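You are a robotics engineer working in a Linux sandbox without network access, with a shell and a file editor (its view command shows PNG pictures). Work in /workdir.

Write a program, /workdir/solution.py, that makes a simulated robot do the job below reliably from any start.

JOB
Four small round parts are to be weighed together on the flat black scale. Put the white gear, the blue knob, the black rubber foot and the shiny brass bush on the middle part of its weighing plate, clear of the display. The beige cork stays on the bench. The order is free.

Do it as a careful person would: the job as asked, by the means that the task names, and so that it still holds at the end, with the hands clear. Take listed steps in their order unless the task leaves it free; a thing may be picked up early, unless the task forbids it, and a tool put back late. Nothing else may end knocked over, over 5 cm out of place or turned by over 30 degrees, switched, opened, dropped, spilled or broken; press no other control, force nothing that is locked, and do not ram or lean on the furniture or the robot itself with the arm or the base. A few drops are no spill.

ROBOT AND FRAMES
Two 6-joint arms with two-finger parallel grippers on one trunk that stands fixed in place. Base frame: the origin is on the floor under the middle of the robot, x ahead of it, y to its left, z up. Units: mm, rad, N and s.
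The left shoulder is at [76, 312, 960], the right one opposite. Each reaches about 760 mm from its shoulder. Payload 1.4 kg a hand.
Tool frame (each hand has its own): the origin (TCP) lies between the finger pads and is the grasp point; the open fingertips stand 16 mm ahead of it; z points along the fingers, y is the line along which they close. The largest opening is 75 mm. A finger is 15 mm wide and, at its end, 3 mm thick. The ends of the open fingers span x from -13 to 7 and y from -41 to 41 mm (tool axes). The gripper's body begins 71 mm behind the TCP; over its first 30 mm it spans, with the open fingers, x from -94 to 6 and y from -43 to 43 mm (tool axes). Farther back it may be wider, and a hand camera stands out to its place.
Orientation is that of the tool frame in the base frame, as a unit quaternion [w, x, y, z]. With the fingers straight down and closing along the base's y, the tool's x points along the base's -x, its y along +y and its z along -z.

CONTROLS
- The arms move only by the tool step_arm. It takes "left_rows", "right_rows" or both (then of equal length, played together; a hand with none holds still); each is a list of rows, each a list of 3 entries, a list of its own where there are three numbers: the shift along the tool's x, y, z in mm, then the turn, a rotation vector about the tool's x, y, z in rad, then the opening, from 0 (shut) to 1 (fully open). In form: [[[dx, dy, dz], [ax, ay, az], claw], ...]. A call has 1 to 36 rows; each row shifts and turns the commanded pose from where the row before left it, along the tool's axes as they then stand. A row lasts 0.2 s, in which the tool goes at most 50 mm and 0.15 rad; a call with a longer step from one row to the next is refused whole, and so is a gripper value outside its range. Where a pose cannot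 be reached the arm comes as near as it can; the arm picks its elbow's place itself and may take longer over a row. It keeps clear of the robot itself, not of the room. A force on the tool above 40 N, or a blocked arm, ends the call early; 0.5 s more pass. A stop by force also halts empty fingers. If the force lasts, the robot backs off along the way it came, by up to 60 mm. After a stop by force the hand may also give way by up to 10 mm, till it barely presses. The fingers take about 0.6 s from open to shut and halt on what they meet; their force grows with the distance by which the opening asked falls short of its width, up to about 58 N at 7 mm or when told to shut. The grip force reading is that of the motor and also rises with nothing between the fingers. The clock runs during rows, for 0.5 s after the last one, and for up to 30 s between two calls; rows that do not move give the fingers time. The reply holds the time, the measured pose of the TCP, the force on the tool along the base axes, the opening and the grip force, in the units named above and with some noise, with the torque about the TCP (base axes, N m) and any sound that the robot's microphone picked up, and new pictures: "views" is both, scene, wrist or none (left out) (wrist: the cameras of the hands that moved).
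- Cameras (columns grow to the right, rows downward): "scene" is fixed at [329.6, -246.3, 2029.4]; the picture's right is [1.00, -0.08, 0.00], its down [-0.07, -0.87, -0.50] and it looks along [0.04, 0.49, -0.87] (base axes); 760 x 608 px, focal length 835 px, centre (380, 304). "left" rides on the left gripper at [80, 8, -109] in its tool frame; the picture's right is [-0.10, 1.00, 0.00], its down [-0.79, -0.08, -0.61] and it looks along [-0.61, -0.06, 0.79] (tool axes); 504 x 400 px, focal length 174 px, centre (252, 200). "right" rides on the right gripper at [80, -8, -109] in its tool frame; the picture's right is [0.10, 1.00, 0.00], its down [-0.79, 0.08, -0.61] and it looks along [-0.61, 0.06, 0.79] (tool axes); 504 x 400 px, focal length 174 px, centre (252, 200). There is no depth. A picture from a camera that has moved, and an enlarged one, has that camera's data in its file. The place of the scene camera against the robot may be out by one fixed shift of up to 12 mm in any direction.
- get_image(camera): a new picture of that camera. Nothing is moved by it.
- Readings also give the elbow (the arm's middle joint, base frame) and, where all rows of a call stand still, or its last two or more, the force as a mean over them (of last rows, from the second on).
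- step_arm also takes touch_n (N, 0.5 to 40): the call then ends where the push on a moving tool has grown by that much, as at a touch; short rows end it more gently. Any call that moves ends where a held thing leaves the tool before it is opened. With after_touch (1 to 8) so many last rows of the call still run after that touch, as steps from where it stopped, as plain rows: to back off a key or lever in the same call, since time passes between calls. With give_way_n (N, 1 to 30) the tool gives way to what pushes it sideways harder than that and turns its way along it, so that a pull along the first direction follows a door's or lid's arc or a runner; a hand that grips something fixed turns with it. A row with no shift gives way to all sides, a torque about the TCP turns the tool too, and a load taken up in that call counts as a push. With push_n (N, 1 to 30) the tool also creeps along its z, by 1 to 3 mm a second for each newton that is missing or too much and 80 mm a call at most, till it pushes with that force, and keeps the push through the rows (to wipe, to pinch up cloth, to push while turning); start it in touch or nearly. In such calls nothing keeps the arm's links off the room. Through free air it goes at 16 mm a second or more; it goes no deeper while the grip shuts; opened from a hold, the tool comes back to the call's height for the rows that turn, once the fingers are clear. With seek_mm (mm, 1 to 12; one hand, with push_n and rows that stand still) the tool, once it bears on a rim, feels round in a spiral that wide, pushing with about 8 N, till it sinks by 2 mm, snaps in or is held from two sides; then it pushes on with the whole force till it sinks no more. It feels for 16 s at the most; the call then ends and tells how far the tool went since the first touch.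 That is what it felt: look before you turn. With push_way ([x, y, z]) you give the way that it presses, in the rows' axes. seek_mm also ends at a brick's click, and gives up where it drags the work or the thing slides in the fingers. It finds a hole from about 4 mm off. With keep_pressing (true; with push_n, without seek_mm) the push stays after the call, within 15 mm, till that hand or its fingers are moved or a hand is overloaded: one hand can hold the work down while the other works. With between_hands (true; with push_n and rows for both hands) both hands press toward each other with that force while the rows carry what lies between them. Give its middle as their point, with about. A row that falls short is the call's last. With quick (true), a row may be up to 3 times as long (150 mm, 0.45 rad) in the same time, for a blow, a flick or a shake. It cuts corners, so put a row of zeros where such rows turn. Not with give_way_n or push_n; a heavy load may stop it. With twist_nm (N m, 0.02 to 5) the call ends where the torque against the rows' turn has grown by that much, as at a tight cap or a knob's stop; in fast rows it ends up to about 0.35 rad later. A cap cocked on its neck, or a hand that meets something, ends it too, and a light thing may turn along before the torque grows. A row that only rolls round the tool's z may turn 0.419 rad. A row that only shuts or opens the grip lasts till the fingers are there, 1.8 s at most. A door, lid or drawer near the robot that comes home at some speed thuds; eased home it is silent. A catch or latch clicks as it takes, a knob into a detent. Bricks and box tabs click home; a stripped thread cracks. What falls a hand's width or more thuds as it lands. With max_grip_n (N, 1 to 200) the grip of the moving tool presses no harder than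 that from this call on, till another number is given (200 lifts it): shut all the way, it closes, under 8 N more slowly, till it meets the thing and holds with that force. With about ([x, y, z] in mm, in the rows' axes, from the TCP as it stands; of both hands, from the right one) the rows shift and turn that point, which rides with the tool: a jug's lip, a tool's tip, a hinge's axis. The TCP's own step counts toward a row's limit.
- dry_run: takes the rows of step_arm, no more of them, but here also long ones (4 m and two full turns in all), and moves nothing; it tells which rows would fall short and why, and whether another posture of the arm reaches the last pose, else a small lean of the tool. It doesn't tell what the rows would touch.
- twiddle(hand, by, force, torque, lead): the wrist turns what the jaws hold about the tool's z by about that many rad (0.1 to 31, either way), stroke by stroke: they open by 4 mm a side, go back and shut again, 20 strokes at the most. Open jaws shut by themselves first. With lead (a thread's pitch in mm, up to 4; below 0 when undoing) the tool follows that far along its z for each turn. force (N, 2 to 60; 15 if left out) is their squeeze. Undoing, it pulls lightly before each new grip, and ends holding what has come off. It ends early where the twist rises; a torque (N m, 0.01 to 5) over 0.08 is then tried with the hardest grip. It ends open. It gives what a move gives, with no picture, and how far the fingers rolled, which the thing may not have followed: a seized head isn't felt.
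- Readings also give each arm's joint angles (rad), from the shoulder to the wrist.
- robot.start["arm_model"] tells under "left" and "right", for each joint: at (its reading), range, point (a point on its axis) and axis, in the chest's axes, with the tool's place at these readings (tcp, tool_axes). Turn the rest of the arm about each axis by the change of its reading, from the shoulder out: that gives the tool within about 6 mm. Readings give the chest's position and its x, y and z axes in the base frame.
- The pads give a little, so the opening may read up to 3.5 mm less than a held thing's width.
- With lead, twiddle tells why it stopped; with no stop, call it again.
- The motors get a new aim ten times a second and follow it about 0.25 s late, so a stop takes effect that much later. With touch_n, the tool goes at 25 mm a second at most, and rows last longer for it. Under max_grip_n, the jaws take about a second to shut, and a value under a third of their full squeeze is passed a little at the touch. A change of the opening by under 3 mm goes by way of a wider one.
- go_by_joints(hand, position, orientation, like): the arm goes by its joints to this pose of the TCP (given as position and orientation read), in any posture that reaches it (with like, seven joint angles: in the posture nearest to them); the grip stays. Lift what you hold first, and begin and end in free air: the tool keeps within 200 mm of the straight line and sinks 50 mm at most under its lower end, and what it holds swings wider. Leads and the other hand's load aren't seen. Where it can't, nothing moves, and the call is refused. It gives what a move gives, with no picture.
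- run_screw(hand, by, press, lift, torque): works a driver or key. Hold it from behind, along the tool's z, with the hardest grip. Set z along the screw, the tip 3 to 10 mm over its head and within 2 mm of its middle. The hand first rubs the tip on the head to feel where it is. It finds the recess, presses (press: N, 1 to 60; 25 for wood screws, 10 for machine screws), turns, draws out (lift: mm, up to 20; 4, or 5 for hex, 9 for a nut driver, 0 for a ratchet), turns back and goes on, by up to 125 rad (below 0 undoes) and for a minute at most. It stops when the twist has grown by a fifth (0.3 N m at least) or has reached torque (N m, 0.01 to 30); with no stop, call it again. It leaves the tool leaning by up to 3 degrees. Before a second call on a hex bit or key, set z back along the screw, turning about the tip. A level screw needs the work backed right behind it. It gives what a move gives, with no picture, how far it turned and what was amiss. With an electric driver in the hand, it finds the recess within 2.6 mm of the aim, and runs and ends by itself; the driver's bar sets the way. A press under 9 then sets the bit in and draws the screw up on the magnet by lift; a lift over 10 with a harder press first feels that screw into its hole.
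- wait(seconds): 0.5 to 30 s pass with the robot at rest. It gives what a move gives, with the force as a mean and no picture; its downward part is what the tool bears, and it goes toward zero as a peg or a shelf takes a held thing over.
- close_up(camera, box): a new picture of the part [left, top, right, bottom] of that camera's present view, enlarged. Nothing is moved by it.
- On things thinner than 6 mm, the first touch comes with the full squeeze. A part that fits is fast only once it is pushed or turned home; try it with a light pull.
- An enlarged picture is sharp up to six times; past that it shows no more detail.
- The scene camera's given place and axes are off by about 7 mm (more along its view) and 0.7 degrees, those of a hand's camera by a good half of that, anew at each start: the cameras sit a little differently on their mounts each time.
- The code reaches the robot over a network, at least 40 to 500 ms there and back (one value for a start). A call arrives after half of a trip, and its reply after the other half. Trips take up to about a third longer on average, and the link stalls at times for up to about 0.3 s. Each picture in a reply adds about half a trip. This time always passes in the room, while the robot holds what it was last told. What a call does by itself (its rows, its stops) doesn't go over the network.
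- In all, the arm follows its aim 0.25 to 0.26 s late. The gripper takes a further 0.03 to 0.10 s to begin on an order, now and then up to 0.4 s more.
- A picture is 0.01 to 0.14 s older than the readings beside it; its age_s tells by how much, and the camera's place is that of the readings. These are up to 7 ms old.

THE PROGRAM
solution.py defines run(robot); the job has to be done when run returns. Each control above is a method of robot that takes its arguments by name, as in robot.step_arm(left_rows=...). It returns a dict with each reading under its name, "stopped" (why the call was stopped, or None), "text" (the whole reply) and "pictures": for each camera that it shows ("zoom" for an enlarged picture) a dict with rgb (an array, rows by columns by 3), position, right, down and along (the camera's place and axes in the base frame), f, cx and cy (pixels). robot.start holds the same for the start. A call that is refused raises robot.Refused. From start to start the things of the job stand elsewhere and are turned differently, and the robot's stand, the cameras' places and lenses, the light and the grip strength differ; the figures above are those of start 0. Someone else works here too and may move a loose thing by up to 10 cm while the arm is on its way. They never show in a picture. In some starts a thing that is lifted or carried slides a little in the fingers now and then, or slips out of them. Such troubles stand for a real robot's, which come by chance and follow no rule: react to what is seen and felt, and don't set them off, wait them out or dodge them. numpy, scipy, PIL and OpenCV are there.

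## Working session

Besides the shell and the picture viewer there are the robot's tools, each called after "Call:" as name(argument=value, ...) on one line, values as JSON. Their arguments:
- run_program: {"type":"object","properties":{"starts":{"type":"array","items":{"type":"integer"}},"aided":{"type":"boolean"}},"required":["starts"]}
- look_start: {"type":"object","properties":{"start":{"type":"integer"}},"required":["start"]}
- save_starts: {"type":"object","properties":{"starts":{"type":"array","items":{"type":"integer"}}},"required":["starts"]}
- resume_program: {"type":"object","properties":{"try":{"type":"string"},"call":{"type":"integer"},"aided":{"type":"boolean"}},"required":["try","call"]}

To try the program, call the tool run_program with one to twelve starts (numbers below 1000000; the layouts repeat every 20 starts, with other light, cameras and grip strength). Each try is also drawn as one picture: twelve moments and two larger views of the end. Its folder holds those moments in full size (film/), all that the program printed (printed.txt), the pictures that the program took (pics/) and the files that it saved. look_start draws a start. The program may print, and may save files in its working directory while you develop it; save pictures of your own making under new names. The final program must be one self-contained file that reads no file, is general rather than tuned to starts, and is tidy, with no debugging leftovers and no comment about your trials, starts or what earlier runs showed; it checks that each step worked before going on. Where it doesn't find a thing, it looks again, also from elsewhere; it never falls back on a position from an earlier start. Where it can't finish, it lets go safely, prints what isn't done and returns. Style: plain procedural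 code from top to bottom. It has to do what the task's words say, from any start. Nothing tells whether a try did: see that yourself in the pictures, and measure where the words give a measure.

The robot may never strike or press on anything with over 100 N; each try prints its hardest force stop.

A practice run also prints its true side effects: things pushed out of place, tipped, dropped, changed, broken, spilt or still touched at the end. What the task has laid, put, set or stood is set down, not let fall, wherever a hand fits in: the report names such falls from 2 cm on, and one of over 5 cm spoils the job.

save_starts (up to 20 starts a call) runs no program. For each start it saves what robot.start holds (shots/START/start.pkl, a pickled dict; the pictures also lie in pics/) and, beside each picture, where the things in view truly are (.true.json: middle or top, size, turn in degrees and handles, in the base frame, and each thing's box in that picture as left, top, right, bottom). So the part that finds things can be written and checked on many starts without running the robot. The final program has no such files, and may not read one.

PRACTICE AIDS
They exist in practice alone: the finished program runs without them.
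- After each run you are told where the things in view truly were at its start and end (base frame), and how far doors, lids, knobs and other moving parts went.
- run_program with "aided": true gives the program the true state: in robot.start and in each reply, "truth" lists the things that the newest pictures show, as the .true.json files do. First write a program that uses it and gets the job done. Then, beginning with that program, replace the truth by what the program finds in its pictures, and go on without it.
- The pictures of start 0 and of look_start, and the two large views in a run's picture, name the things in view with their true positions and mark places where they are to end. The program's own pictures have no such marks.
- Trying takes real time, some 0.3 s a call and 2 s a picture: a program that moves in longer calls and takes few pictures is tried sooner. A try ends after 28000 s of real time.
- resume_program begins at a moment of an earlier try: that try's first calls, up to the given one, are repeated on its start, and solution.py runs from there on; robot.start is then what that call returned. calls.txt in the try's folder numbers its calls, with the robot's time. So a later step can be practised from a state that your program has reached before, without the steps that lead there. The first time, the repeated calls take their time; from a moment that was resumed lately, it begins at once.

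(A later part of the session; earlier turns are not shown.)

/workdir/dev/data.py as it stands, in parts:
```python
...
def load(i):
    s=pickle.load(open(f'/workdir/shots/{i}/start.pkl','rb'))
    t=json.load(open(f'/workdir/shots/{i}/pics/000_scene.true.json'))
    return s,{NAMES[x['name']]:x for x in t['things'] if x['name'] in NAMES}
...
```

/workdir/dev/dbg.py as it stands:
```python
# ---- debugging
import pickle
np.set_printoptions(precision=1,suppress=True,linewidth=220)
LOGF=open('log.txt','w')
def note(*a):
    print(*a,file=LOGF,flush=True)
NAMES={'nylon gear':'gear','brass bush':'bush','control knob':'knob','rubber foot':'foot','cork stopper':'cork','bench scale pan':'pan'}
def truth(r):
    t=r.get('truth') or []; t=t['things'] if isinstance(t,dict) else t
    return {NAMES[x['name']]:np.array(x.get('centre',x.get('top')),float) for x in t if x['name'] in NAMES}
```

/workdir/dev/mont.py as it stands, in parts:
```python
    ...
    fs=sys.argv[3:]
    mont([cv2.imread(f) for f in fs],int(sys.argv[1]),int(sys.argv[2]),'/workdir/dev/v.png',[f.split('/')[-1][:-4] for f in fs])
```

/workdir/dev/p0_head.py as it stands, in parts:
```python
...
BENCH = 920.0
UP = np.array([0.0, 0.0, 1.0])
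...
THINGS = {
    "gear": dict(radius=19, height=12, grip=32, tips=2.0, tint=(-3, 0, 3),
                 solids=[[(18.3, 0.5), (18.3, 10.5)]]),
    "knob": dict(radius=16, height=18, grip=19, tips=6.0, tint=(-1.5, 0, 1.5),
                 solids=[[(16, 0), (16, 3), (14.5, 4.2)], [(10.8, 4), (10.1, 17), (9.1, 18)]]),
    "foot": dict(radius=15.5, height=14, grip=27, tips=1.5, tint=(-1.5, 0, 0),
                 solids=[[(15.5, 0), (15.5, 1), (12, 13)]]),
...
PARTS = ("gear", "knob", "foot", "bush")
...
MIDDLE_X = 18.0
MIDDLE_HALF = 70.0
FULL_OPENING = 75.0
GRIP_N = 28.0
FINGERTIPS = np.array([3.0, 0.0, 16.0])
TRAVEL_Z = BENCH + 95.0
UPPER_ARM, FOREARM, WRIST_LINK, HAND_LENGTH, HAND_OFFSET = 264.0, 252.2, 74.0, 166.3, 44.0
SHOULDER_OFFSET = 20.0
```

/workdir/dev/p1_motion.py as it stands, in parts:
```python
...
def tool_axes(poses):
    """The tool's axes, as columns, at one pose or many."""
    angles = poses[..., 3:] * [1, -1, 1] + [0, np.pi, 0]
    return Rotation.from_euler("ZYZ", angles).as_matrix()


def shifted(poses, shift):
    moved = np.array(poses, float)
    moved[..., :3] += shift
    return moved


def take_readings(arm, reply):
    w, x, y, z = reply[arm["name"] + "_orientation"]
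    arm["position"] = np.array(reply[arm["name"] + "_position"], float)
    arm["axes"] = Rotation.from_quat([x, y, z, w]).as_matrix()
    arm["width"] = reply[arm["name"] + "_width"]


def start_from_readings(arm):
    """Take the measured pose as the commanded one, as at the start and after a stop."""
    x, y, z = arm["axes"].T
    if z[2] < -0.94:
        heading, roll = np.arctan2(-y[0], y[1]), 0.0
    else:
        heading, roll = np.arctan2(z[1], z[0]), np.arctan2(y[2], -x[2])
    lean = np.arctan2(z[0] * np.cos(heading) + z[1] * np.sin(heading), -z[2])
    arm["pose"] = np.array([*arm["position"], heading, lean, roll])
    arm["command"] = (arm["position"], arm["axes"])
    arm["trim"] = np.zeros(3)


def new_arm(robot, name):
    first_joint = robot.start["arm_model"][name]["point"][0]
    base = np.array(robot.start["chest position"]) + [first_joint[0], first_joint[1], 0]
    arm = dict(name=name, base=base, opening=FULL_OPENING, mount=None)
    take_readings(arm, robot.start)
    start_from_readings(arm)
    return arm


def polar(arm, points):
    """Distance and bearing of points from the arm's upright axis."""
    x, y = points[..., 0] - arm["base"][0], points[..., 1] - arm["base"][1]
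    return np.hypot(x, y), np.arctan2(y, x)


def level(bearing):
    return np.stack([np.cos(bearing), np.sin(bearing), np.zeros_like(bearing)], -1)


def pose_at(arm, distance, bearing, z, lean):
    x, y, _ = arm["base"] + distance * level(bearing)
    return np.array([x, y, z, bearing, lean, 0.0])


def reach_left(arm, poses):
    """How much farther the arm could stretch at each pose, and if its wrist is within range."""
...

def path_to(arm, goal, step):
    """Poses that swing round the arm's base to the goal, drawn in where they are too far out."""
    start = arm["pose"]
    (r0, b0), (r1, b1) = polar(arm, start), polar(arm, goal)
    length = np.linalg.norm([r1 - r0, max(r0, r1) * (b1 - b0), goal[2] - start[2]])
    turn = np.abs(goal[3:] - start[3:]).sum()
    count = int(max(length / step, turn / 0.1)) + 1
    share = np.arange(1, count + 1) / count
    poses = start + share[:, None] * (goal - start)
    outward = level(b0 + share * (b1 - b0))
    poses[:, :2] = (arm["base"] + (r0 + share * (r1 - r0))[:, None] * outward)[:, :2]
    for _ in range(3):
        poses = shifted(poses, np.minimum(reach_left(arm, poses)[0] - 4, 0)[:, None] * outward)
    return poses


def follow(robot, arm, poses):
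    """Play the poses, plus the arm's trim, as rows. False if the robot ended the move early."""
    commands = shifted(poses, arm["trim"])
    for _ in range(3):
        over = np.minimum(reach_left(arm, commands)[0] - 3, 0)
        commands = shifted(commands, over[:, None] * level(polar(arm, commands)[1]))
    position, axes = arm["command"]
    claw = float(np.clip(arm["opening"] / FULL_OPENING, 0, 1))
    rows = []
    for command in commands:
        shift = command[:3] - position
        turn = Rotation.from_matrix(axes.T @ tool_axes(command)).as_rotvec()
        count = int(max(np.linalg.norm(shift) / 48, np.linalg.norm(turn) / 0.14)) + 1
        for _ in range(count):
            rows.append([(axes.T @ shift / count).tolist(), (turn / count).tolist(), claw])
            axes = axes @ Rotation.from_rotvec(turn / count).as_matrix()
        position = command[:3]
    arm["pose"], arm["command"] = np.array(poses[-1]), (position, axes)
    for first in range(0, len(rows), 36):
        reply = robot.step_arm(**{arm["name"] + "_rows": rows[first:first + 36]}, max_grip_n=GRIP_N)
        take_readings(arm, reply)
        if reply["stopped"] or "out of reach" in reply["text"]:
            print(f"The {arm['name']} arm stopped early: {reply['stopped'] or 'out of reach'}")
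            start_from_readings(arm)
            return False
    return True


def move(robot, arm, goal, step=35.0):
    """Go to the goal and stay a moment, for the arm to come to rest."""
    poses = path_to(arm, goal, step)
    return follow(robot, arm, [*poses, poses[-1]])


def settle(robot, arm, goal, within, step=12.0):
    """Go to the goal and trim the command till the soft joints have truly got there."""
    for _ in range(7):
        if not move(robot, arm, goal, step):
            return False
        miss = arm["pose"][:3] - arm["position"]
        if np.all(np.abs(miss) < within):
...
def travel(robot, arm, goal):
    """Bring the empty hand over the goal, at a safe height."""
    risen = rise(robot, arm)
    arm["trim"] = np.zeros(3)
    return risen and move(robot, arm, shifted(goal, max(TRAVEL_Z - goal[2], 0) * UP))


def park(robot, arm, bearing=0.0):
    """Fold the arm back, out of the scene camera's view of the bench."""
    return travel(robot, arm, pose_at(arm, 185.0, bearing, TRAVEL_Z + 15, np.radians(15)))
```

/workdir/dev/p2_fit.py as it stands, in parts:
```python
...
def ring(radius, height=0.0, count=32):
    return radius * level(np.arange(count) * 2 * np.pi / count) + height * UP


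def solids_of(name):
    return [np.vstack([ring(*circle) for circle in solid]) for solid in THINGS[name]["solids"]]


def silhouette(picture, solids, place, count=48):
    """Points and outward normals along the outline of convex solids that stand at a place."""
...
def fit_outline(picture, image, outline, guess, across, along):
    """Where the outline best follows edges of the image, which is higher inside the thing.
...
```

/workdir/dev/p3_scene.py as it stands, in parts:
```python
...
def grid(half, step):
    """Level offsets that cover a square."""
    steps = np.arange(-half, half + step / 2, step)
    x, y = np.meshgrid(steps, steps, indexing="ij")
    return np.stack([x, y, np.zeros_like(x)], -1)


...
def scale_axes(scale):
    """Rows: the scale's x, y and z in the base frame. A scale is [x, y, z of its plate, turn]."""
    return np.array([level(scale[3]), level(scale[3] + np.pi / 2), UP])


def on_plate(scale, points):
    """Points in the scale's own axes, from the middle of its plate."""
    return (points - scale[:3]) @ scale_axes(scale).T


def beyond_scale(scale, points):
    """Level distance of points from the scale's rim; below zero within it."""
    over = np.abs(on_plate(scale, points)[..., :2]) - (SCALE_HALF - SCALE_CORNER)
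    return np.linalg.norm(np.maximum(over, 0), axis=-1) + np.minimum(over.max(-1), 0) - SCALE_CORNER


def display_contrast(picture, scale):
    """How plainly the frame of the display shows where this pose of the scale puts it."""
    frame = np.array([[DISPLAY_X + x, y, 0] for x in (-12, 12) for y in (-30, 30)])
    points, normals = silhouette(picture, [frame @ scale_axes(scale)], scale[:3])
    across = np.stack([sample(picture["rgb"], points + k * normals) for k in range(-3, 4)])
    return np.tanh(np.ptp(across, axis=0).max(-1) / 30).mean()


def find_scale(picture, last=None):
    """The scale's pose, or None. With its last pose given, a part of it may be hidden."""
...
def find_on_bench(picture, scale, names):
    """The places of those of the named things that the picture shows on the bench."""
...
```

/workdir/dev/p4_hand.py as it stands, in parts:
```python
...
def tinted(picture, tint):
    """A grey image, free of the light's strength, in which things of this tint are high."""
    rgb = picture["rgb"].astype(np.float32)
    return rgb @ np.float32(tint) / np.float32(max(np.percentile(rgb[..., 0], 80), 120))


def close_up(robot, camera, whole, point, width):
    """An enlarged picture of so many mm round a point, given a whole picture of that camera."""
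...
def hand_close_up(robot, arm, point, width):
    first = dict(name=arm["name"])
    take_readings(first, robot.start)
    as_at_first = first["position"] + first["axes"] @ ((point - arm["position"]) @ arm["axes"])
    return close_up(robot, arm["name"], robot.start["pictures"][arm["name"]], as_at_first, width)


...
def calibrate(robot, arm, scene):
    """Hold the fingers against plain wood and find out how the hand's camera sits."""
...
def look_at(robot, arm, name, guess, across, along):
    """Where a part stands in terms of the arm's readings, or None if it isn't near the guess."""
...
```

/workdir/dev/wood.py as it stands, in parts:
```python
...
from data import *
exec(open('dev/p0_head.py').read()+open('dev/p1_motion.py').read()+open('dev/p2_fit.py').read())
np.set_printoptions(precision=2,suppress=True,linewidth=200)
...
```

```bash
cd /workdir && cat runs/011_start{2,19}/log.txt
```

```text
45 0 40 25 True z [3.9 4.3 4.4 4.4 4.4 4.4 4.4 4.5] F 7 jptp [0.1 0.  0.  0.1 0.  0.  0. ]
45 0 40 0 True z [-7.3 -7.3 -7.3 -7.3 -7.2 -7.2 -7.2 -7.1] F 8 jptp [0.  0.1 0.  0.  0.  0.  0. ]
45 0 20 25 True z [-2.7 -0.7 -0.6 -0.5 -0.4 -0.4 -0.3 -0.2] F 9 jptp [0.1 0.1 0.  0.2 0.  0.  0. ]
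45 0 20 0 True z [-6.9 -7.  -6.9 -6.9 -6.9 -6.9 -6.9 -6.9] F 9 jptp [0.  0.1 0.  0.1 0.  0.  0. ]
45 0 10 25 True z [-0.2  3.4  3.5  3.6  3.7  3.7  3.8  3.9] F 9 jptp [0.  0.1 0.  0.1 0.  0.  0. ]
45 0 10 0 True z [-12.3 -11.7 -11.6 -11.5 -11.5 -11.4 -11.3 -11.2] F 9 jptp [0.1 0.1 0.  0.  0.  0.  0. ]
45 0 5 25 True z [2.9 3.1 3.1 3.2 3.2 3.2 3.2 3.3] F 7 jptp [0.  0.  0.  0.1 0.  0.  0. ]
45 0 5 0 True z [10.1 10.   9.8  9.7  9.6  9.4  9.3  9.2] F 3 jptp [0.  0.1 0.  0.  0.1 0.  0. ]
55 -90 40 25 True z [-10.3 -10.1 -10.   -9.9  -9.8  -9.9  -9.8  -9.7] F 6 jptp [0.  0.1 0.  0.  0.  0.  0. ]
55 -90 40 0 True z [-9.3 -9.3 -9.2 -9.2 -9.2 -9.1 -9.1 -9.1] F 8 jptp [0.1 0.1 0.  0.1 0.1 0.  0. ]
55 -90 20 25 True z [-0.4  0.7  0.9  1.1  1.2  1.4  1.5  1.7] F 11 jptp [0.  0.  0.  0.2 0.  0.  0. ]
55 -90 20 0 True z [-12.  -12.  -11.9 -11.8 -11.8 -11.7 -11.6 -11.5] F 9 jptp [0.  0.1 0.  0.1 0.1 0.  0. ]
55 -90 10 25 True z [ 1.6 10.4 10.4 10.3 10.3 10.3 10.2 10.2] F 8 jptp [0.  0.1 0.  0.1 0.  0.  0.1]
55 -90 10 0 True z [ -9.  -11.  -10.9 -10.9 -10.8 -10.8 -10.7 -10.7] F 9 jptp [0.  0.  0.  0.1 0.  0.  0. ]
55 -90 5 25 True z [8.1 8.4 8.4 8.5 8.6 8.6 8.7 8.7] F 13 jptp [0.  0.1 0.  0.1 0.1 0.  0. ]
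55 -90 5 0 True z [7.  7.  7.  7.  7.  6.9 6.9 6.9] F 8 jptp [0.  0.1 0.  0.1 0.  0.  0. ]
68 -90 40 25 True z [ 0.6 -2.  -2.1 -2.3 -2.4 -2.5 -2.7 -2.8] F 9 jptp [0.  0.  0.  0.2 0.  0.  0. ]
68 -90 40 0 True z [-3.4 -4.9 -5.  -5.  -5.  -5.  -5.  -5.1] F 6 jptp [0.  0.1 0.  0.  0.1 0.  0. ]
68 -90 20 25 True z [8.3 7.8 7.8 7.8 7.8 7.8 7.8 7.8] F 9 jptp [0.  0.  0.  0.1 0.1 0.  0. ]
68 -90 20 0 True z [5.8 5.6 5.5 5.4 5.3 5.  4.9 4.8] F 2 jptp [0.  0.  0.  0.  0.1 0.  0. ]
68 -90 10 25 True z [5.6 3.5 3.6 3.7 3.9 4.  4.2 4.3] F 10 jptp [0.  0.  0.  0.1 0.  0.  0. ]
68 -90 10 0 True z [-10.2 -10.2 -10.3 -10.3 -10.3 -10.3 -10.3 -10.3] F 12 jptp [0.  0.1 0.  0.1 0.  0.  0. ]
68 -90 5 25 True z [10.8 10.9 10.8 10.9 10.8 10.8 10.7 10.7] F 8 jptp [0.1 0.1 0.  0.1 0.  0.  0. ]
68 -90 5 0 True z [8.2 8.  7.8 7.4 7.3 7.2 7.1 7. ] F 4 jptp [0.  0.  0.  0.1 0.1 0.  0. ]
45 0 40 25 True z [ 0.  -0.7 -0.7 -0.7 -0.8 -0.8 -0.8 -0.9] F 4 jptp [0. 0. 0. 0. 0. 0. 0.]
45 0 40 0 True z [-8.  -8.  -8.  -8.  -8.  -7.9 -7.9 -7.9] F 9 jptp [0.  0.1 0.  0.1 0.  0.  0. ]
45 0 20 25 True z [7.5 5.1 5.2 5.2 5.3 5.3 5.4 5.5] F 12 jptp [0.  0.1 0.  0.1 0.  0.  0. ]
45 0 20 0 True z [-1.3 -3.1 -3.2 -3.2 -3.3 -3.3 -3.4 -3.4] F 10 jptp [0.  0.  0.  0.1 0.  0.  0. ]
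45 0 10 25 True z [10.5  5.6  8.4  8.4  8.4  8.5  8.5  8.5] F 12 jptp [0.  0.1 0.  0.5 0.  0.  0. ]
45 0 10 0 True z [-11.9 -11.5 -11.4 -11.4 -11.3 -11.2 -11.2 -11.1] F 10 jptp [0.  0.  0.  0.  0.1 0.  0. ]
45 0 5 25 True z [13.7 -0.3 -0.3 -0.2 -0.1  0.   0.   0.1] F 9 jptp [0.  0.  0.  0.1 0.  0.  0. ]
45 0 5 0 True z [-7.5 -7.5 -7.5 -7.5 -7.5 -7.5 -7.5 -7.5] F 8 jptp [0. 0. 0. 0. 0. 0. 0.]
55 -90 40 25 True z [-9.4 -9.6 -9.5 -9.5 -9.5 -9.5 -9.5 -9.3] F 9 jptp [0.1 0.  0.  0.  0.  0.  0. ]
55 -90 40 0 True z [-9.2 -9.  -8.9 -8.9 -8.9 -8.9 -8.9 -8.9] F 8 jptp [0.  0.  0.  0.  0.1 0.  0. ]
55 -90 20 25 True z [-3.   0.4  0.5  0.6  0.7  0.7  0.8  0.9] F 10 jptp [0.  0.  0.  0.1 0.  0.  0. ]
55 -90 20 0 True z [-9.3 -9.4 -9.4 -9.4 -9.4 -9.4 -9.4 -9.4] F 10 jptp [0.  0.  0.  0.1 0.  0.  0.1]
55 -90 10 25 True z [10.3 10.3 10.4 10.4 10.4 10.5 10.5 10.5] F 14 jptp [0.  0.1 0.  0.1 0.  0.  0. ]
55 -90 10 0 True z [-11.7 -12.7 -12.7 -12.7 -12.7 -12.6 -12.6 -12.6] F 14 jptp [0.  0.  0.  0.1 0.  0.  0. ]
55 -90 5 25 True z [ 5.6 10.  10.  10.  10.1 10.1 10.1 10.2] F 13 jptp [0.  0.1 0.  0.2 0.1 0.  0. ]
55 -90 5 0 True z [6.  6.  5.9 5.8 5.7 5.6 5.5 5.5] F 2 jptp [0.  0.  0.  0.  0.  0.  0.1]
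68 -90 40 25 True z [-1.3 -4.8 -4.9 -4.9 -5.  -5.1 -5.1 -5.2] F 11 jptp [0.  0.  0.  0.1 0.  0.  0. ]
68 -90 40 0 True z [0.5 0.4 0.3 0.2 0.2 0.1 0.  0. ] F 5 jptp [0.  0.  0.  0.  0.  0.1 0. ]
68 -90 20 25 True z [1.7 7.1 7.1 7.1 7.1 7.2 7.2 7.2] F 10 jptp [0.  0.1 0.  0.1 0.  0.  0. ]
68 -90 20 0 True z [-6.4 -6.5 -6.5 -6.5 -6.5 -6.5 -6.5 -6.6] F 8 jptp [0.1 0.  0.  0.  0.  0.  0. ]
68 -90 10 25 True z [13.8  5.6  9.7  9.7  9.8  9.8  9.8  9.9] F 14 jptp [0.  0.  0.  0.6 0.  0.  0. ]
68 -90 10 0 True z [ -8.5 -11.2 -11.2 -11.3 -11.3 -11.3 -11.3 -11.3] F 13 jptp [0.  0.  0.  0.1 0.  0.  0. ]
68 -90 5 25 True z [8.7 1.1 1.2 1.4 1.5 1.6 1.8 1.9] F 12 jptp [0.  0.1 0.  0.1 0.  0.  0. ]
68 -90 5 0 True z [11.  11.  10.8 10.7 10.6 10.5 10.4 10.3] F 3 jptp [0. 0. 0. 0. 0. 0. 0.]
```

```bash
cd /workdir && python3 - <<'E'
p=open('dev/p1_motion.py').read()
old=p[p.index("def path_to("):p.index("def follow(")]
new='''def drawn_in(arm, poses, slack):
    """The poses, brought toward the arm's base where they leave it less than this slack."""
    outward = level(polar(arm, poses)[1])
    for _ in range(3):
        poses = shifted(poses, np.minimum(reach_left(arm, poses)[0] - slack, 0)[..., None] * outward)
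    return poses


def path_to(arm, goal, step):
    """Poses that swing round the arm's base to the goal, setting off and stopping gently."""
    start = arm["pose"]
    (r0, b0), (r1, b1) = polar(arm, start), polar(arm, goal)
    share = np.linspace(0, 1, 300)
    poses = start + share[:, None] * (goal - start)
    poses[:, :2] = (arm["base"] + (r0 + share * (r1 - r0))[:, None] * level(b0 + share * (b1 - b0)))[:, :2]
    poses = drawn_in(arm, poses, LEAST_SLACK)
    elbow = 2 * np.arccos(np.clip(1 - reach_left(arm, poses)[0] / (UPPER_ARM + FOREARM), 0, 1))
    paces = np.column_stack([poses[:, :3] / step, poses[:, 3:] / 0.08, elbow / 0.07])
    rows = np.cumsum(np.linalg.norm(np.diff(paces, axis=0), axis=1) + 1e-9)
    count = int(rows[-1]) + 4
    eased = rows[-1] * (1 - np.cos(np.pi * np.arange(1, count + 1) / count)) / 2
    return poses[1:][np.minimum(np.searchsorted(rows, eased), len(rows) - 1)]


'''
p=p.replace(old,new)
old=p[p.index('    commands = shifted(poses, arm["trim"])'):p.index('    position, axes = arm["command"]')]
p=p.replace(old,'    commands = drawn_in(arm, shifted(poses, arm["trim"]), LEAST_SLACK - 1)\n')
open('dev/p1_motion.py','w').write(p)
p=open('dev/p0_head.py').read()
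p=p.replace("SHOULDER_OFFSET = 20.0\n","SHOULDER_OFFSET = 20.0\nLEAST_SLACK = 4.0\n")
open('dev/p0_head.py','w').write(p)
E
cat > dev/x_osc2.py <<'E'
def run(robot):
    arms=[new_arm(robot,n) for n in ('left','right')]
    for a in arms: park(robot,a)
    r=robot.get_image(camera='scene'); T0=truth(r); scene=r['pictures']['scene']
    scale=find_scale(scene); F=find_on_bench(scene,scale,list(THINGS))
    arm=arms[0]; calibrate(robot,arm,scene); note('mount',arm['mount'])
    for name,lean,roll,op in (('gear',30,0,75),('knob',47,0,75),('knob',56,-90,0)):
        P=F[name]; arm['opening']=op; b=polar(arm,P)[1]
        p=np.array([*(P+25*UP),b,np.radians(lean),np.radians(roll)])
        travel(robot,arm,p)
        for dz in (None,55,40):
            if dz: move(robot,arm,shifted(p,dz*UP),12)
            pics=[]
            for k in range(4):
                pics.append(hand_close_up(robot,arm,P+20*UP,150)); robot.wait(seconds=0.5) if k else None
            sol=solids_of(name); Q=[]
            for pic in pics:
                q,s=fit_outline(pic,tinted(pic,THINGS[name]['tint']),lambda at:silhouette(pic,sol,at),P+12*UP,40,40); Q.append(q+arm['axes']@arm['mount']-[*T0[name][:2],920])
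            note(name,lean,dz,'slack %.0f'%reach_left(arm,arm['pose'])[0],'miss',arm['position']-arm['pose'][:3],*Q,np.array([c['position'][2] for c in pics]))
E
cat dev/p0_head.py dev/p1_motion.py dev/p2_fit.py dev/p3_scene.py dev/p4_hand.py dev/dbg.py dev/x_osc2.py > solution.py
```

```text
(no output)
```

Call:
run_program(starts=[19,9], aided=true)

```text
start 19: the program ran to its end; ended at 81 s after 79 calls; force stops 0; side effects: none; picture: runs/012_start19/film.png
truly, at the start (base frame, mm): nylon gear middle [528.0, 281.0, 926.0], turned 104.0 degrees; bench scale pan top [578.0, -53.0, 938.0], turned -90.0 degrees; brass bush middle [369.0, -94.0, 929.0], turned -27.0 degrees; control knob middle [742.0, 234.0, 929.0], turned -37.0 degrees; rubber foot middle [394.0, 181.0, 927.0], turned 66.0 degrees; bench scale tare button middle [474.0, -108.0, 939.0], slid to -0.0 (shut 0.0, open 2.0); bench scale middle [560.0, -53.0, 929.0], turned -90.0 degrees; cork stopper middle [600.0, -233.0, 931.0], turned -90.0 degrees
truly, at the end (base frame, mm): nylon gear middle [528.0, 281.0, 926.0], turned 104.0 degrees; bench scale pan top [578.0, -53.0, 938.0], turned -90.0 degrees; brass bush middle [369.0, -94.0, 929.0], turned -27.0 degrees; control knob middle [742.0, 234.0, 929.0], turned -37.0 degrees; rubber foot middle [394.0, 181.0, 927.0], turned 66.0 degrees; bench scale tare button middle [474.0, -108.0, 939.0], slid to -0.0 (shut 0.0, open 2.0); bench scale middle [560.0, -53.0, 929.0], turned -90.0 degrees; cork stopper middle [600.0, -233.0, 931.0], turned -90.0 degrees; hand controller middle [1015.0, -53.0, 1026.0], turned -90.0 degrees; computer mouse middle [882.0, 642.0, 939.0], turned -98.0 degrees; patch lead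 plug middle [1119.0, 489.0, 925.0], turned -170.0 degrees
truly, parts that move: bench scale tare button slides from 0 (shut) to 2 (open) mm: -0 at the start, -0 to -0 on the way, -0 at the end

start 9: the program ran to its end; ended at 83 s after 79 calls; force stops 0; side effects: none; picture: runs/012_start9/film.png
truly, at the start (base frame, mm): nylon gear middle [513.0, 208.0, 926.0], turned -80.0 degrees; bench scale pan top [578.0, -15.0, 938.0], turned -90.0 degrees; brass bush middle [451.0, -156.0, 929.0], turned -7.0 degrees; control knob middle [725.0, 229.0, 929.0], turned 100.0 degrees; rubber foot middle [412.0, 24.0, 927.0], turned 109.0 degrees; printer start button middle [310.0, 646.0, 967.0], slid to -0.0 (shut 0.0, open 3.0); printer door middle [186.0, 643.0, 1170.0], turned to 0.0 degrees (shut 0.0, open 115.0); bench scale tare button middle [474.0, -70.0, 939.0], slid to -0.0 (shut 0.0, open 2.0); bench scale middle [560.0, -15.0, 929.0], turned -90.0 degrees
truly, at the end (base frame, mm): nylon gear middle [513.0, 208.0, 926.0], turned -80.0 degrees; bench scale pan top [578.0, -15.0, 938.0], turned -90.0 degrees; brass bush middle [451.0, -156.0, 929.0], turned -7.0 degrees; control knob middle [725.0, 229.0, 929.0], turned 100.0 degrees; rubber foot middle [412.0, 24.0, 927.0], turned 109.0 degrees; bench scale middle [560.0, -15.0, 929.0], turned -90.0 degrees; bench scale tare button middle [474.0, -70.0, 939.0], slid to -0.0 (shut 0.0, open 2.0); cork stopper middle [600.0, -195.0, 931.0], turned -90.0 degrees; hand controller middle [1015.0, -53.0, 1026.0], turned -90.0 degrees; computer mouse middle [882.0, 642.0, 939.0], turned -98.0 degrees
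truly, parts that move: printer start button slides from 0 (shut) to 3 (open) mm: -0 at the start, -0 to -0 on the way, -0 at the end; printer door turns from 0 (shut) to 115 (open) degrees: 0 at the start, 0 to 0 on the way, 0 at the end; bench scale tare button slides from 0 (shut) to 2 (open) mm: -0 at the start, -0 to -0 on the way, -0 at the end
```

```bash
cd /workdir && cat runs/012_start{19,9}/log.txt
```

```text
mount [-2.3 -2.7  1.5]
gear 30 None slack 51 miss [-1.4  1.3  2.6] [ 3.  -0.5 16.3] [ 3.  -0.4 16.3] [ 3.4 -0.6 15.6] [ 3.5 -0.6 15.7] [1071.9 1071.9 1072.  1072. ]
gear 30 55 slack 60 miss [0.3 1.5 2.2] [ 1.7  0.1 16.4] [ 1.6  0.1 16.5] [ 1.8  0.1 16.4] [ 1.4  0.3 16.9] [1057.4 1057.4 1057.4 1057.3]
gear 30 40 slack 68 miss [-0.1  1.4 -3.7] [-0.8  0.5 16.5] [-1.4  0.8 17.1] [-0.8  0.5 16.6] [-1.2  0.7 16.9] [1038.1 1038.1 1038.1 1038.1]
knob 47 None slack 4 miss [-1.9  1.6 -2.3] [11.9 -2.9 25.5] [12.1 -2.9 25.4] [12.2 -2.9 25.5] [12.2 -2.9 25.5] [1030.2 1030.2 1030.3 1030.3]
knob 47 55 slack 4 miss [-2.3  1.4  8. ] [12.1 -2.5 25.2] [12.2 -2.5 25.2] [12.4 -2.6 25.1] [12.5 -2.6 25.1] [1023.3 1023.3 1023.2 1023.1]
knob 47 40 slack 4 miss [-1.9  1.   5.7] [11.4 -2.5 25.3] [11.3 -2.5 25.3] [11.7 -2.5 25.2] [12.1 -2.6 25.1] [1006.7 1006.7 1006.7 1006.7]
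knob 56 None slack 8 miss [ 0.7 -1.9 -4.3] [ 6.3  5.2 19.7] [ 6.2  5.1 19.8] [ 6.3  5.1 19.8] [ 6.3  5.1 19.6] [1065.7 1065.7 1065.7 1065.6]
knob 56 55 slack 13 miss [ -0.3  -1.9 -12.6] [ 2.7  4.8 19.5] [ 2.8  4.8 19.5] [ 2.8  4.8 19.4] [ 2.8  4.9 19.4] [1044.  1044.  1044.1 1044.1]
knob 56 40 slack 18 miss [-0.6 -1.4 -9.3] [ 1.2  5.5 19.2] [ 1.2  5.4 19.2] [ 1.1  5.4 19.2] [ 1.1  5.4 19.3] [1032.  1032.  1032.  1032.1]
mount [ 2.8  2.6 -2.5]
gear 30 None slack 66 miss [-2.6  3.2 -0.1] [-5.1  2.6  2.4] [-5.1  2.6  2.4] [-4.9  2.6  2.1] [-4.5  2.4  1.7] [1070. 1070. 1070. 1070.]
gear 30 55 slack 75 miss [-0.9  2.2  3.5] [-4.9  2.5  1.9] [-4.8  2.5  1.8] [-4.4  2.4  1.5] [-4.3  2.4  1.3] [1057.8 1057.8 1057.8 1057.7]
gear 30 40 slack 84 miss [0.  1.9 3.6] [-4.   2.3  1.1] [-4.   2.3  1.2] [-3.7  2.1  0.7] [-3.8  2.2  0.9] [1043.3 1043.3 1043.2 1043.1]
knob 47 None slack 4 miss [-1.8 -2.6 -3.1] [10.7  2.6 -8.2] [10.5  2.6 -8.2] [10.6  2.6 -8.1] [10.5  2.6 -8. ] [1029.4 1029.4 1029.5 1029.6]
knob 47 55 slack 4 miss [-2.9 -2.1  8.6] [10.4  2.3 -8.3] [10.3  2.3 -8.3] [10.1  2.3 -8.1] [10.4  2.2 -8.3] [1023.9 1023.9 1023.8 1023.7]
knob 47 40 slack 4 miss [-3.5 -2.   4. ] [11.3  2.3 -7.3] [11.2  2.3 -7.3] [11.2  2.2 -7.4] [11.5  2.2 -7.4] [1006. 1006. 1006. 1006.]
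knob 56 None slack 37 miss [ 0.3 -1.3 -8.8] [  4.7   7.8 -10.6] [  4.8   7.9 -10.8] [  4.8   7.9 -10.8] [  4.6   7.7 -10.6] [1061.9 1061.8 1061.9 1061.9]
knob 56 55 slack 42 miss [-0.3 -1.  -6.7] [  5.5   7.2 -10.4] [  5.5   7.2 -10.4] [  5.5   7.2 -10.5] [  5.6   7.3 -10.6] [1048.5 1048.5 1048.5 1048.5]
knob 56 40 slack 48 miss [-0.3 -1.4 -1.2] [  6.    6.6 -10.2] [  6.1   6.6 -10.2] [  6.4   6.7 -10.5] [  6.4   6.7 -10.4] [1038.9 1038.9 1038.8 1038.8]
```

```bash
cd /workdir && python3 - <<'E'
p=open('dev/p1_motion.py').read()
p=p.replace('''    arm["trim"] = np.zeros(3)\n\n\ndef new_arm''','''\n\ndef new_arm''')
p=p.replace("opening=FULL_OPENING, mount=None)","opening=FULL_OPENING, mount=None, offset=10 * UP, plate_offset=None)")
i=p.index("def follow(")
p=p[:i]+'''def follow(robot, arm, poses):
    """Play the poses as rows and rest a moment. False if the robot ended the move early."""
    position, axes = arm["command"]
    claw = float(np.clip(arm["opening"] / FULL_OPENING, 0, 1))
    rows = []
    for pose in [*poses, poses[-1]]:
        shift = pose[:3] - position
        turn = Rotation.from_matrix(axes.T @ tool_axes(pose)).as_rotvec()
        count = int(max(np.linalg.norm(shift) / 48, np.linalg.norm(turn) / 0.14)) + 1
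        for _ in range(count):
            rows.append([(axes.T @ shift / count).tolist(), (turn / count).tolist(), claw])
            axes = axes @ Rotation.from_rotvec(turn / count).as_matrix()
        position = pose[:3]
    arm["pose"], arm["command"] = np.array(poses[-1]), (position, axes)
    for first in range(0, len(rows), 36):
        reply = robot.step_arm(**{arm["name"] + "_rows": rows[first:first + 36]}, max_grip_n=GRIP_N)
        take_readings(arm, reply)
        trace(arm, len(rows), reply)
        if reply["stopped"] or "out of reach" in reply["text"]:
            print(f"The {arm['name']} arm stopped early: {reply['stopped'] or 'out of reach'}")
            start_from_readings(arm)
            return False
    return True


def move(robot, arm, goal, step=30.0):
    return follow(robot, arm, paced(arm, path_to(arm, goal), step))


def settle(robot, arm, goal, within):
    """Nudge the command till the soft joints have truly brought the tool to the goal."""
    for _ in range(14):
        miss = goal[:3] - arm["position"]
        if np.all(np.abs(miss) < within):
            return True
        lead = arm["pose"][:3] + miss * [1.0, 1.0, 0.65] - goal[:3]
        if not move(robot, arm, shifted(goal, np.maximum(lead, [-50, -50, -15])), 8.0):
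            return False
    return np.all(np.abs(goal[:3] - arm["position"]) < 2.5 * np.asarray(within))


def touch_down(robot, arm, goal):
    """Sink over the goal in small steps till the tool no longer follows its command."""
    heights = [arm["position"][2]]
    while heights[-1] > goal[2] - 30:
        miss = np.clip(goal[:2] - arm["position"][:2], -2, 2)
        if not move(robot, arm, shifted(arm["pose"], [*(0.5 * miss), -3.5])):
            return False
        heights.append(arm["position"][2])
        if len(heights) > 2 and heights[-3] - heights[-1] < 2 and heights[-1] - arm["pose"][2] > PRESS:
            return True
    return False


def set_opening(robot, arm, opening):
    arm["opening"] = opening
    return follow(robot, arm, [arm["pose"]] * 2)


def rise(robot, arm):
    """Go up to the height at which the hand clears everything on the bench."""
    missing = TRAVEL_Z - arm["pose"][2]
    goal = shifted(arm["pose"], missing * UP)
    goal[4] = max(goal[4], LEANS[0])
    return missing < 5 or move(robot, arm, goal, 14.0)


def travel(robot, arm, goal):
    """Bring the empty hand over the goal, at a safe height."""
    return rise(robot, arm) and move(robot, arm, shifted(goal, max(TRAVEL_Z - goal[2], 0) * UP))


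def park(robot, arm, bearing=0.0):
    """Fold the arm back, out of the scene camera's view of the bench."""
    goal = pose_at(arm, 185.0, bearing, TRAVEL_Z + 15, LEANS[0])
    return np.allclose(goal, arm["pose"]) or travel(robot, arm, goal)


'''
old=p[p.index("def path_to("):p.index("def follow(")]
new='''def path_to(arm, goal):
    """Closely spaced poses that swing round the arm's base to the goal."""
    start = arm["pose"]
    (r0, b0), (r1, b1) = polar(arm, start), polar(arm, goal)
    share = np.linspace(0, 1, 300)
    poses = start + share[:, None] * (goal - start)
    poses[:, :2] = (arm["base"] + (r0 + share * (r1 - r0))[:, None] * level(b0 + share * (b1 - b0)))[:, :2]
    return poses


def paced(arm, path, step):
    """One pose of the path for each row, setting off and stopping gently so that nothing sways."""
    path = drawn_in(arm, path, LEAST_SLACK)
    elbow = 2 * np.arccos(np.clip(1 - reach_left(arm, path)[0] / (UPPER_ARM + FOREARM), 0, 1))
    paces = np.column_stack([path[:, :3] / step, path[:, 3:] / 0.08, elbow / 0.08])
    rows = np.cumsum(np.linalg.norm(np.diff(paces, axis=0), axis=1) + 1e-9)
    count = int(rows[-1]) + 4
    eased = rows[-1] * (1 - np.cos(np.pi * np.arange(1, count + 1) / count)) / 2
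    return path[1:][np.minimum(np.searchsorted(rows, eased), len(rows) - 1)]


'''
p=p.replace(old,new)
open('dev/p1_motion.py','w').write(p)
p=open('dev/p0_head.py').read()
p=p.replace("LEAST_SLACK = 4.0\n","LEAST_SLACK = 3.0\nLEANS = np.radians(np.arange(15.0, 56.0, 2.5))\nPRESS = 13.0\nCARRY_GAP = 23.0\nEASY_REACH = 590.0\n")
p=p.replace("tips=6.0","tips=7.0").replace("tips=1.5","tips=2.0")
open('dev/p0_head.py','w').write(p)
E
cat > dev/p5_plan.py <<'E'
# ---------------------------------------------------------------- choosing grips and spots

def hand_balls(opening):
    """Balls [x, y, z, radius] in the tool frame that cover the fingers, the body and the camera."""
    side = [[x, opening / 2 + 1.5 + 0.14 * back, 14.5 - back, 1.5 + 0.14 * back]
            for back in (0, 9, 20, 35) for x in (3.5 - 0.14 * back, -6 - 0.3 * back)]
    side += [[-4, opening / 2 + 15, -62, 12], [-4, 33, -81, 15], [-84, 33, -81, 15], [45, 5, -118, 21], [87, 9, -118, 21]]
    return np.vstack([side, np.multiply(side, [1, -1, 1, 1])])


def obstacles(points, scale, things):
    """For the scale and each thing: the level distance of the points from it, and its top."""
    found = [(beyond_scale(scale, points), scale[2])]
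    for name, place in things.items():
        away = np.linalg.norm(points[..., :2] - place[:2], axis=-1) - THINGS[name]["radius"]
        found.append((away, place[2] + THINGS[name]["height"]))
    return found


def centres_at(poses, balls):
    return poses[..., None, :3] + np.einsum("...ij,kj->...ki", tool_axes(poses), balls[:, :3])


def room_round(poses, opening, floor, scale, things):
    """The least gap between the hand and anything but the floor under its fingers."""
    balls = hand_balls(opening)
    centres = centres_at(poses, balls)
    gaps = []
    for away, top in [(-np.inf, BENCH), *obstacles(centres, scale, things)]:
        gap = np.maximum(away, centres[..., 2] - top) - balls[:, 3]
        gaps.append(gap[..., (balls[:, 2] < -50) | (top > floor + 1)].min(-1))
    return np.min(gaps, 0)


def grip_pose(name, place, heading, lean):
    """The pose, or poses, in which the pads lie across the axis of a part at a place."""
    x, y, z, heading, lean = np.broadcast_arrays(*np.moveaxis(place, -1, 0), heading, lean)
    back = 8 * np.sin(lean) + 2 * np.cos(lean)
    up = THINGS[name]["tips"] + FINGERTIPS[2] * np.cos(lean) + FINGERTIPS[0] * np.sin(lean)
    return np.stack([x - back * np.cos(heading), y - back * np.sin(heading), z + up, heading, lean, 0 * lean], -1)


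def tightness(spare, comfort):
    """A cost that is small with much to spare, and endless with nothing."""
    return np.where(spare > 0, 3 * np.exp(-np.abs(spare) / comfort), np.inf)


def best_grips(arm, name, places, costs, offset, opening, scale, others):
    """For each lean, the best pose that holds the part at one of the places, and its cost."""
    swings = np.radians(np.arange(-60.0, 61.0, 15.0))
    headings = polar(arm, places)[1][:, None] + swings
    poses = grip_pose(name, places[:, None], headings, LEANS[:, None, None])
    slack = reach_left(arm, shifted(poses, offset))[0]
    in_range = reach_left(arm, poses)[1] & reach_left(arm, shifted(poses, 90 * UP))[1]
    costs = (costs[:, None] + tightness(room_round(poses, opening, places[0, 2], scale, others), 5.0)
             + tightness(slack - LEAST_SLACK - 2, 7.0) + np.where(in_range, 0.4 * swings ** 2, np.inf))
    costs, poses = costs.reshape(len(LEANS), -1), poses.reshape(len(LEANS), -1, 6)
    return poses[np.arange(len(LEANS)), costs.argmin(1)], costs.min(1)


def but(things, name):
    return {other: place for other, place in things.items() if other != name}


def plate_offset(arm):
    return arm["offset"] if arm["plate_offset"] is None else arm["plate_offset"]


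def taking_grips(arm, name, scale, things):
    return best_grips(arm, name, things[name][None], np.zeros(1), arm["offset"],
                      THINGS[name]["grip"] + TAKING_SPARE, scale, but(things, name))


def putting_grips(arm, name, scale, things):
    """Grips on the middle of the plate, if possible in a far, free quarter of it."""
    others = but(things, name)
    steps = grid(54, 6.0).reshape(-1, 3)
    spots = scale[:3] + (steps + [MIDDLE_X, 0, 0]) @ scale_axes(scale)
    distances = polar(arm, spots)[0]
    costs = (tightness(margin(name, scale, spots) - 4, 6.0) + 0.004 * (distances.max() - distances)
             + 0.5 * ((np.abs(steps[:, :2]) / 30 - 1) ** 2).sum(1))
    for away, _ in obstacles(spots, scale, others)[1:]:
        costs = costs + tightness(away - THINGS[name]["radius"] - 4, 12.0 if arm["plate_offset"] is None else 6.0)
    few = np.argsort(costs)[:120]
    return best_grips(arm, name, spots[few], costs[few], plate_offset(arm),
                      THINGS[name]["grip"] + LEAVING_SPARE, scale, others)


def tilt_cost(tilt):
    """The cost of setting a part down at another lean than it was taken with."""
    return np.where(np.abs(tilt) < np.radians(13), (tilt / np.radians(9)) ** 2, np.inf)


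def plan(arm, name, scale, things):
    """The cost of moving a part with this arm, and the grip; no grip if it must be drawn in first."""
    grips, taking = taking_grips(arm, name, scale, things)
    putting = putting_grips(arm, name, scale, things)[1]
    distance = polar(arm, things[name])[0]
    if taking.min() > 1.5 and distance > EASY_REACH + 20:
        return putting.min() + (distance / 50 if distance < 830 else np.inf), None
    costs = taking + (putting + tilt_cost(LEANS - LEANS[:, None])).min(1) + 0.5 * (LEANS - 0.4) ** 2
    return costs.min(), grips[costs.argmin()]


E
cat > dev/p6_do.py <<'E'
# ---------------------------------------------------------------- handling a part

def sight_from_above(robot, arm, name, seen, pose):
    """Go over the pose and find the part there. None if it isn't about where it was seen."""
    guess = seen + arm["offset"]
    if not travel(robot, arm, shifted(pose, arm["offset"])):
        return None
    place = look_at(robot, arm, name, guess, 50, 40)
    if place is None:
        print(f"The {name} isn't where it was seen.")
        arm["offset"] = 10 * UP
        return None
    arm["offset"] = place - seen
    return place if np.linalg.norm((place - guess)[:2]) < 25 else None


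def home_in(robot, arm, name, place, pose_for, heights):
    """Come down toward pose_for(place), looking anew at each height. Gives the last place, or None."""
    for height in heights:
        pose = drawn_in(arm, shifted(pose_for(place), height * UP), LEAST_SLACK + 1)
        if not settle(robot, arm, pose, [2.5, 2.5, 4.0] if height else [1.2, 1.2, 1.2]):
            return None
        before, place = place, look_at(robot, arm, name, place, 15, 15)
        if place is None or np.linalg.norm(place - before) > 15:
            return None
    return place


def pressing_pose(arm, name, place, side):
    """The pose, with the hand rolled on its side, that lays the shut fingertips on a part's top."""
    bearing = polar(arm, place)[1]
    tips = place + (THINGS[name]["height"] + 2) * UP + 7 * level(bearing)
    for lean in np.radians(np.arange(45.0, 69.0)):
        pose = np.array([*tips, bearing - side * np.radians(14), lean, side * np.radians(84)])
        pose = shifted(pose, -tool_axes(pose) @ FINGERTIPS)
        if reach_left(arm, pose)[0] > 12:
            break
    return drawn_in(arm, pose, LEAST_SLACK)


def draw_in(robot, arm, name, scale, things):
    """Slide a part that is too far out for a grip toward the arm, under the fingertips."""
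    seen, others = things[name], but(things, name)
    distance, bearing = polar(arm, seen)
    length = min(distance - EASY_REACH, 160.0)

    def freedom(choice):
        side, swing = choice
        shifts = -np.linspace(0, length, 12)[:, None] * level(bearing + swing)
        poses = shifted([pressing_pose(arm, name, seen, side)] * len(shifts), shifts)
        part = min(away.min() for away, _ in obstacles(seen + shifts, scale, others)) - THINGS[name]["radius"]
        return min(part, room_round(poses, 0.0, BENCH, scale, others).min(), 15) - abs(swing)

    side, swing = max([(side, swing) for side in (-1, 1) for swing in np.linspace(-1, 1, 9)], key=freedom)
    note("draw", name, side, swing, freedom((side, swing)), length)
    arm["opening"] = 0.0
    place = sight_from_above(robot, arm, name, seen, pressing_pose(arm, name, seen, side))
    if place is not None:
        place = home_in(robot, arm, name, place, lambda at: pressing_pose(arm, name, at, side), (30, 12))
    if place is None or not touch_down(robot, arm, pressing_pose(arm, name, place, side)):
        return
    count = int(length / 20) + 1
    for _ in range(count):
        pose = shifted(arm["pose"], -length / count * level(bearing + swing))
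        pose[2] = arm["position"][2] - PRESS
        if not move(robot, arm, pose, 6.0):
            return


def holds(arm, name):
    return abs(arm["width"] - THINGS[name]["grip"]) < 6


def take(robot, arm, name, scale, things):
    """Grip a part. Gives the pose in which it was gripped, or None."""
    arm["opening"] = FULL_OPENING
    place = sight_from_above(robot, arm, name, things[name], plan(arm, name, scale, things)[1])
    if place is None:
        return None
    cost, grip = plan(arm, name, scale, things)
    note("take", name, round(cost, 2), grip is not None and np.degrees(grip[3:]))
    if grip is None or cost == np.inf or not travel(robot, arm, shifted(grip, arm["offset"])):
        return None
    arm["opening"] = THINGS[name]["grip"] + TAKING_SPARE

    def pose_for(at):
        return grip_pose(name, at, grip[3], grip[4])

    place = home_in(robot, arm, name, place, pose_for, (THINGS[name]["height"] + 8, 0))
    if place is None or not settle(robot, arm, pose_for(place), 2.0):
        return None
    note("at grip", arm["position"] - pose_for(place)[:3])
    set_opening(robot, arm, 0.0)
    note("width", arm["width"])
    if holds(arm, name):
        return np.array([*arm["position"], *grip[3:]])
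    print(f"The grip missed the {name}.")
    set_opening(robot, arm, THINGS[name]["grip"] + TAKING_SPARE)
    return None


def carry(robot, arm, name, goal, offsets, scale, others):
    """Carry a part to just over the goal, no higher than it takes to clear what is on the way."""
    path = path_to(arm, goal)
    underside = -grip_pose(name, np.zeros(3), goal[3], goal[4])[:3]
    rim = (underside + ring(THINGS[name]["radius"], count=8)) @ tool_axes(goal)
    balls = np.vstack([hand_balls(arm["width"]), np.pad(rim, ((0, 0), (0, 1)))])
    centres = centres_at(shifted(path, -np.linspace(*offsets, len(path))), balls)
    ground = np.max([top - 0.6 * np.maximum(away - 20, 0) for away, top in obstacles(centres, scale, others)], 0)
    lift = (np.maximum(ground, BENCH) + CARRY_GAP + balls[:, 3] - centres[..., 2]).max(-1)
    path = shifted(path, lift[:, None] * UP)
    return move(robot, arm, path[0], 8.0) and holds(arm, name) and follow(robot, arm, paced(arm, path, 16.0))


def release(robot, arm, name):
    """Stop pressing down, then open the fingers a little."""
    move(robot, arm, np.array([*arm["position"], *arm["pose"][3:]]))
    set_opening(robot, arm, THINGS[name]["grip"] + LEAVING_SPARE)


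def put_on_scale(robot, arm, name, taken, scale, things):
    """Set the held part on the plate, or else back. Gives its spot on the plate, or None."""
    offset = arm["offset"]
    for _ in range(4):
        grips, costs = putting_grips(arm, name, scale, things)
        costs = costs + tilt_cost(LEANS - taken[4])
        if costs.min() == np.inf:
            break
        grip = grips[costs.argmin()]
        goal = shifted(grip, plate_offset(arm))
        note("put", name, round(costs.min(), 2), on_plate(scale, grip[:3]), np.degrees(grip[3:]))
        arrived = carry(robot, arm, name, goal, (offset, plate_offset(arm)), scale, but(things, name))
        if not holds(arm, name):
            print(f"The {name} slipped out of the fingers.")
            return None
        offset = plate_offset(arm)
        now = find_scale(robot.get_image(camera="scene")["pictures"]["scene"], scale)
        note("scale now", None if now is None else now - scale)
        if now is not None and np.linalg.norm((now - scale) * [1, 1, 0, 60]) > 12:
            print("The scale has been moved.")
            things = {other: now[:3] + on_plate(scale, place) @ scale_axes(now) if place[2] > BENCH + 9 else place
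                      for other, place in things.items()}
            scale = now
        elif arrived and touch_down(robot, arm, goal):
            note("touch", arm["position"] - goal[:3])
            underside = -grip_pose(name, np.zeros(3), grip[3], grip[4])[:3]
            arm["left"] = (name, arm["position"] + underside)
            release(robot, arm, name)
            return on_plate(scale, grip[:3] + underside)
    print(f"The {name} can't be set on the scale now, so it goes back.")
    if carry(robot, arm, name, taken, (offset, arm["offset"]), scale, but(things, name)):
        touch_down(robot, arm, taken)
    release(robot, arm, name)
    return None


# ---------------------------------------------------------------- the job

def run(robot):
    arms = [new_arm(robot, name) for name in ("left", "right")]
    spots = {}
    for _ in range(12):
        for arm in arms:
            park(robot, arm)
        scene = robot.get_image(camera="scene")["pictures"]["scene"]
        scale = find_scale(scene)
        things = find_on_bench(scene, scale, list(THINGS))
        if spots:
            keep(close_up(robot, "scene", scene, scale[:3], 260), scale, spots)
        for name, spot in spots.items():
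            things.setdefault(name, scale[:3] + spot @ scale_axes(scale))
        note("\nsurvey", scale, things)
        left = [name for name in PARTS if name in things and margin(name, scale, things[name]) < 0]
        if not left:
            break
        plans = [(*plan(arm, name, scale, things), arm, name) for name in left for arm in arms]
        note([(p[3], p[2]["name"], round(float(p[0]), 2)) for p in plans])
        cost, grip, arm, name = min(plans, key=lambda choice: choice[0])
        if cost == np.inf or not calibrate(robot, arm, scene):
            break
        if grip is None:
            draw_in(robot, arm, name, scale, things)
            continue
        taken = take(robot, arm, name, scale, things)
        if taken is not None:
            spot = put_on_scale(robot, arm, name, taken, scale, things)
            if spot is not None:
                spots[name] = spot
                arm["plate_offset"] = arm["left"][1] - scale[:3] - spot @ scale_axes(scale)
E
cat >> dev/dbg.py <<'E'
TRF=open('trace.txt','w')
def trace(arm,n,r):
    print(r['time_s'],arm['name'],n,'cmd',arm['pose'][:3],np.degrees(arm['pose'][3:]),'miss',arm['position']-arm['pose'][:3],'w',arm['width'],'F',r[arm['name']+'_force'],'slack %.0f'%reach_left(arm,arm['pose'])[0],r['text'] if r['stopped'] else '',file=TRF,flush=True)
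KEEP=[]
def keep(*a):
    KEEP.append(pickle.loads(pickle.dumps([dict(a[0]),*a[1:]]))); pickle.dump(KEEP,open('keep.pkl','wb'))

E
python3 - <<'E'
p=open('/workdir/dev/p0_head.py').read()
p=p.replace("GRIP_N = 28.0\n","GRIP_N = 28.0\nTAKING_SPARE = 22.0\nLEAVING_SPARE = 15.0\n")
open('/workdir/dev/p0_head.py','w').write(p)
p=open('/workdir/dev/p3_scene.py').read()
p=p.replace('''def display_contrast(''','''def margin(name, scale, places):
    """How far within the middle part of the plate the whole of a part lies."""
    off_middle = np.abs(on_plate(scale, places)[..., :2] - [MIDDLE_X, 0]).max(-1)
    return MIDDLE_HALF - THINGS[name]["radius"] - off_middle


def display_contrast(''')
open('/workdir/dev/p3_scene.py','w').write(p)
E
cat > dev/mk.sh <<'E'
cd /workdir; cat dev/p0_head.py dev/dbg.py dev/p1_motion.py dev/p2_fit.py dev/p3_scene.py dev/p4_hand.py dev/p5_plan.py dev/p6_do.py > solution.py
E
sh dev/mk.sh
cat > dev/tplan.py <<'E'
import sys,time,os; sys.path.insert(0,'/workdir/dev')
from data import *
os.chdir('/tmp'); exec(open('/workdir/solution.py').read())
class Rb: pass
for L in [int(a) for a in sys.argv[1:]] or range(20):
    s,t=load(L if L else 40); rb=Rb(); rb.start=s
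    arms=[new_arm(rb,n) for n in ('left','right')]
    a=np.radians(t['pan']['yaw']+90); c=np.array(t['pan']['top'])-18*level(a); scale=np.array([*c,a])
    things={n:np.array([*t[n]['centre'][:2],BENCH]) for n in PARTS}; things['cork']=c+40*level(a)-180*level(a+np.pi/2)-18*UP
    out=f'{L}:'; t0=time.time()
    for _ in range(6):
        left=[n for n in PARTS if margin(n,scale,things[n])<0]
        if not left: break
        cost,grip,arm,name=min([(*plan(arm,name,scale,things),arm,name) for name in left for arm in arms],key=lambda c:c[0])
        if cost==np.inf: out+=' STUCK'; break
        if grip is None:
            d,b=polar(arm,things[name]); things[name]=things[name]-min(d-590,160)*level(b); out+=f' draw {name}'; continue
        g,cs=putting_grips(arm,name,scale,things); g=g[(cs+tilt_cost(LEANS-grip[4])).argmin()]
        sw=np.degrees(grip[3]-polar(arm,things[name])[1])
        things[name]=g[:3]-grip_pose(name,np.zeros(3),g[3],g[4])[:3]; arm['plate_offset']=arm['offset']
        q=on_plate(scale,things[name])
        out+=f" {name}{arm['name'][0].upper()} c{cost:.1f} l{np.degrees(grip[4]):.0f}/{np.degrees(g[4]):.0f} s{sw:.0f}/{np.degrees(g[3]-polar(arm,things[name])[1]):.0f} ({q[0]-18:.0f},{q[1]:.0f})|"
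    print(out,'%.0fs'%(time.time()-t0))
E
python3 dev/tplan.py
```

```text
Traceback (most recent call last):
  File "/workdir/dev/tplan.py", line 14, in <module>
    cost,grip,arm,name=min([(*plan(arm,name,scale,things),arm,name) for name in left for arm in arms],key=lambda c:c[0])
                              ~~~~^^^^^^^^^^^^^^^^^^^^^^^
  File "<string>", line 671, in plan
  File "<string>", line 645, in taking_grips
  File "<string>", line 628, in best_grips
  File "<string>", line 130, in reach_left
  File "<string>", line 76, in tool_axes
  File "scipy/spatial/transform/_rotation.pyx", line 1428, in scipy.spatial.transform._rotation.Rotation.from_euler
  File "scipy/spatial/transform/_rotation.pyx", line 541, in scipy.spatial.transform._rotation._format_angles
ValueError: Expected `angles` to be at most 2-dimensional with width equal to number of axes specified, got (17, 1, 9, 3) for shape
```

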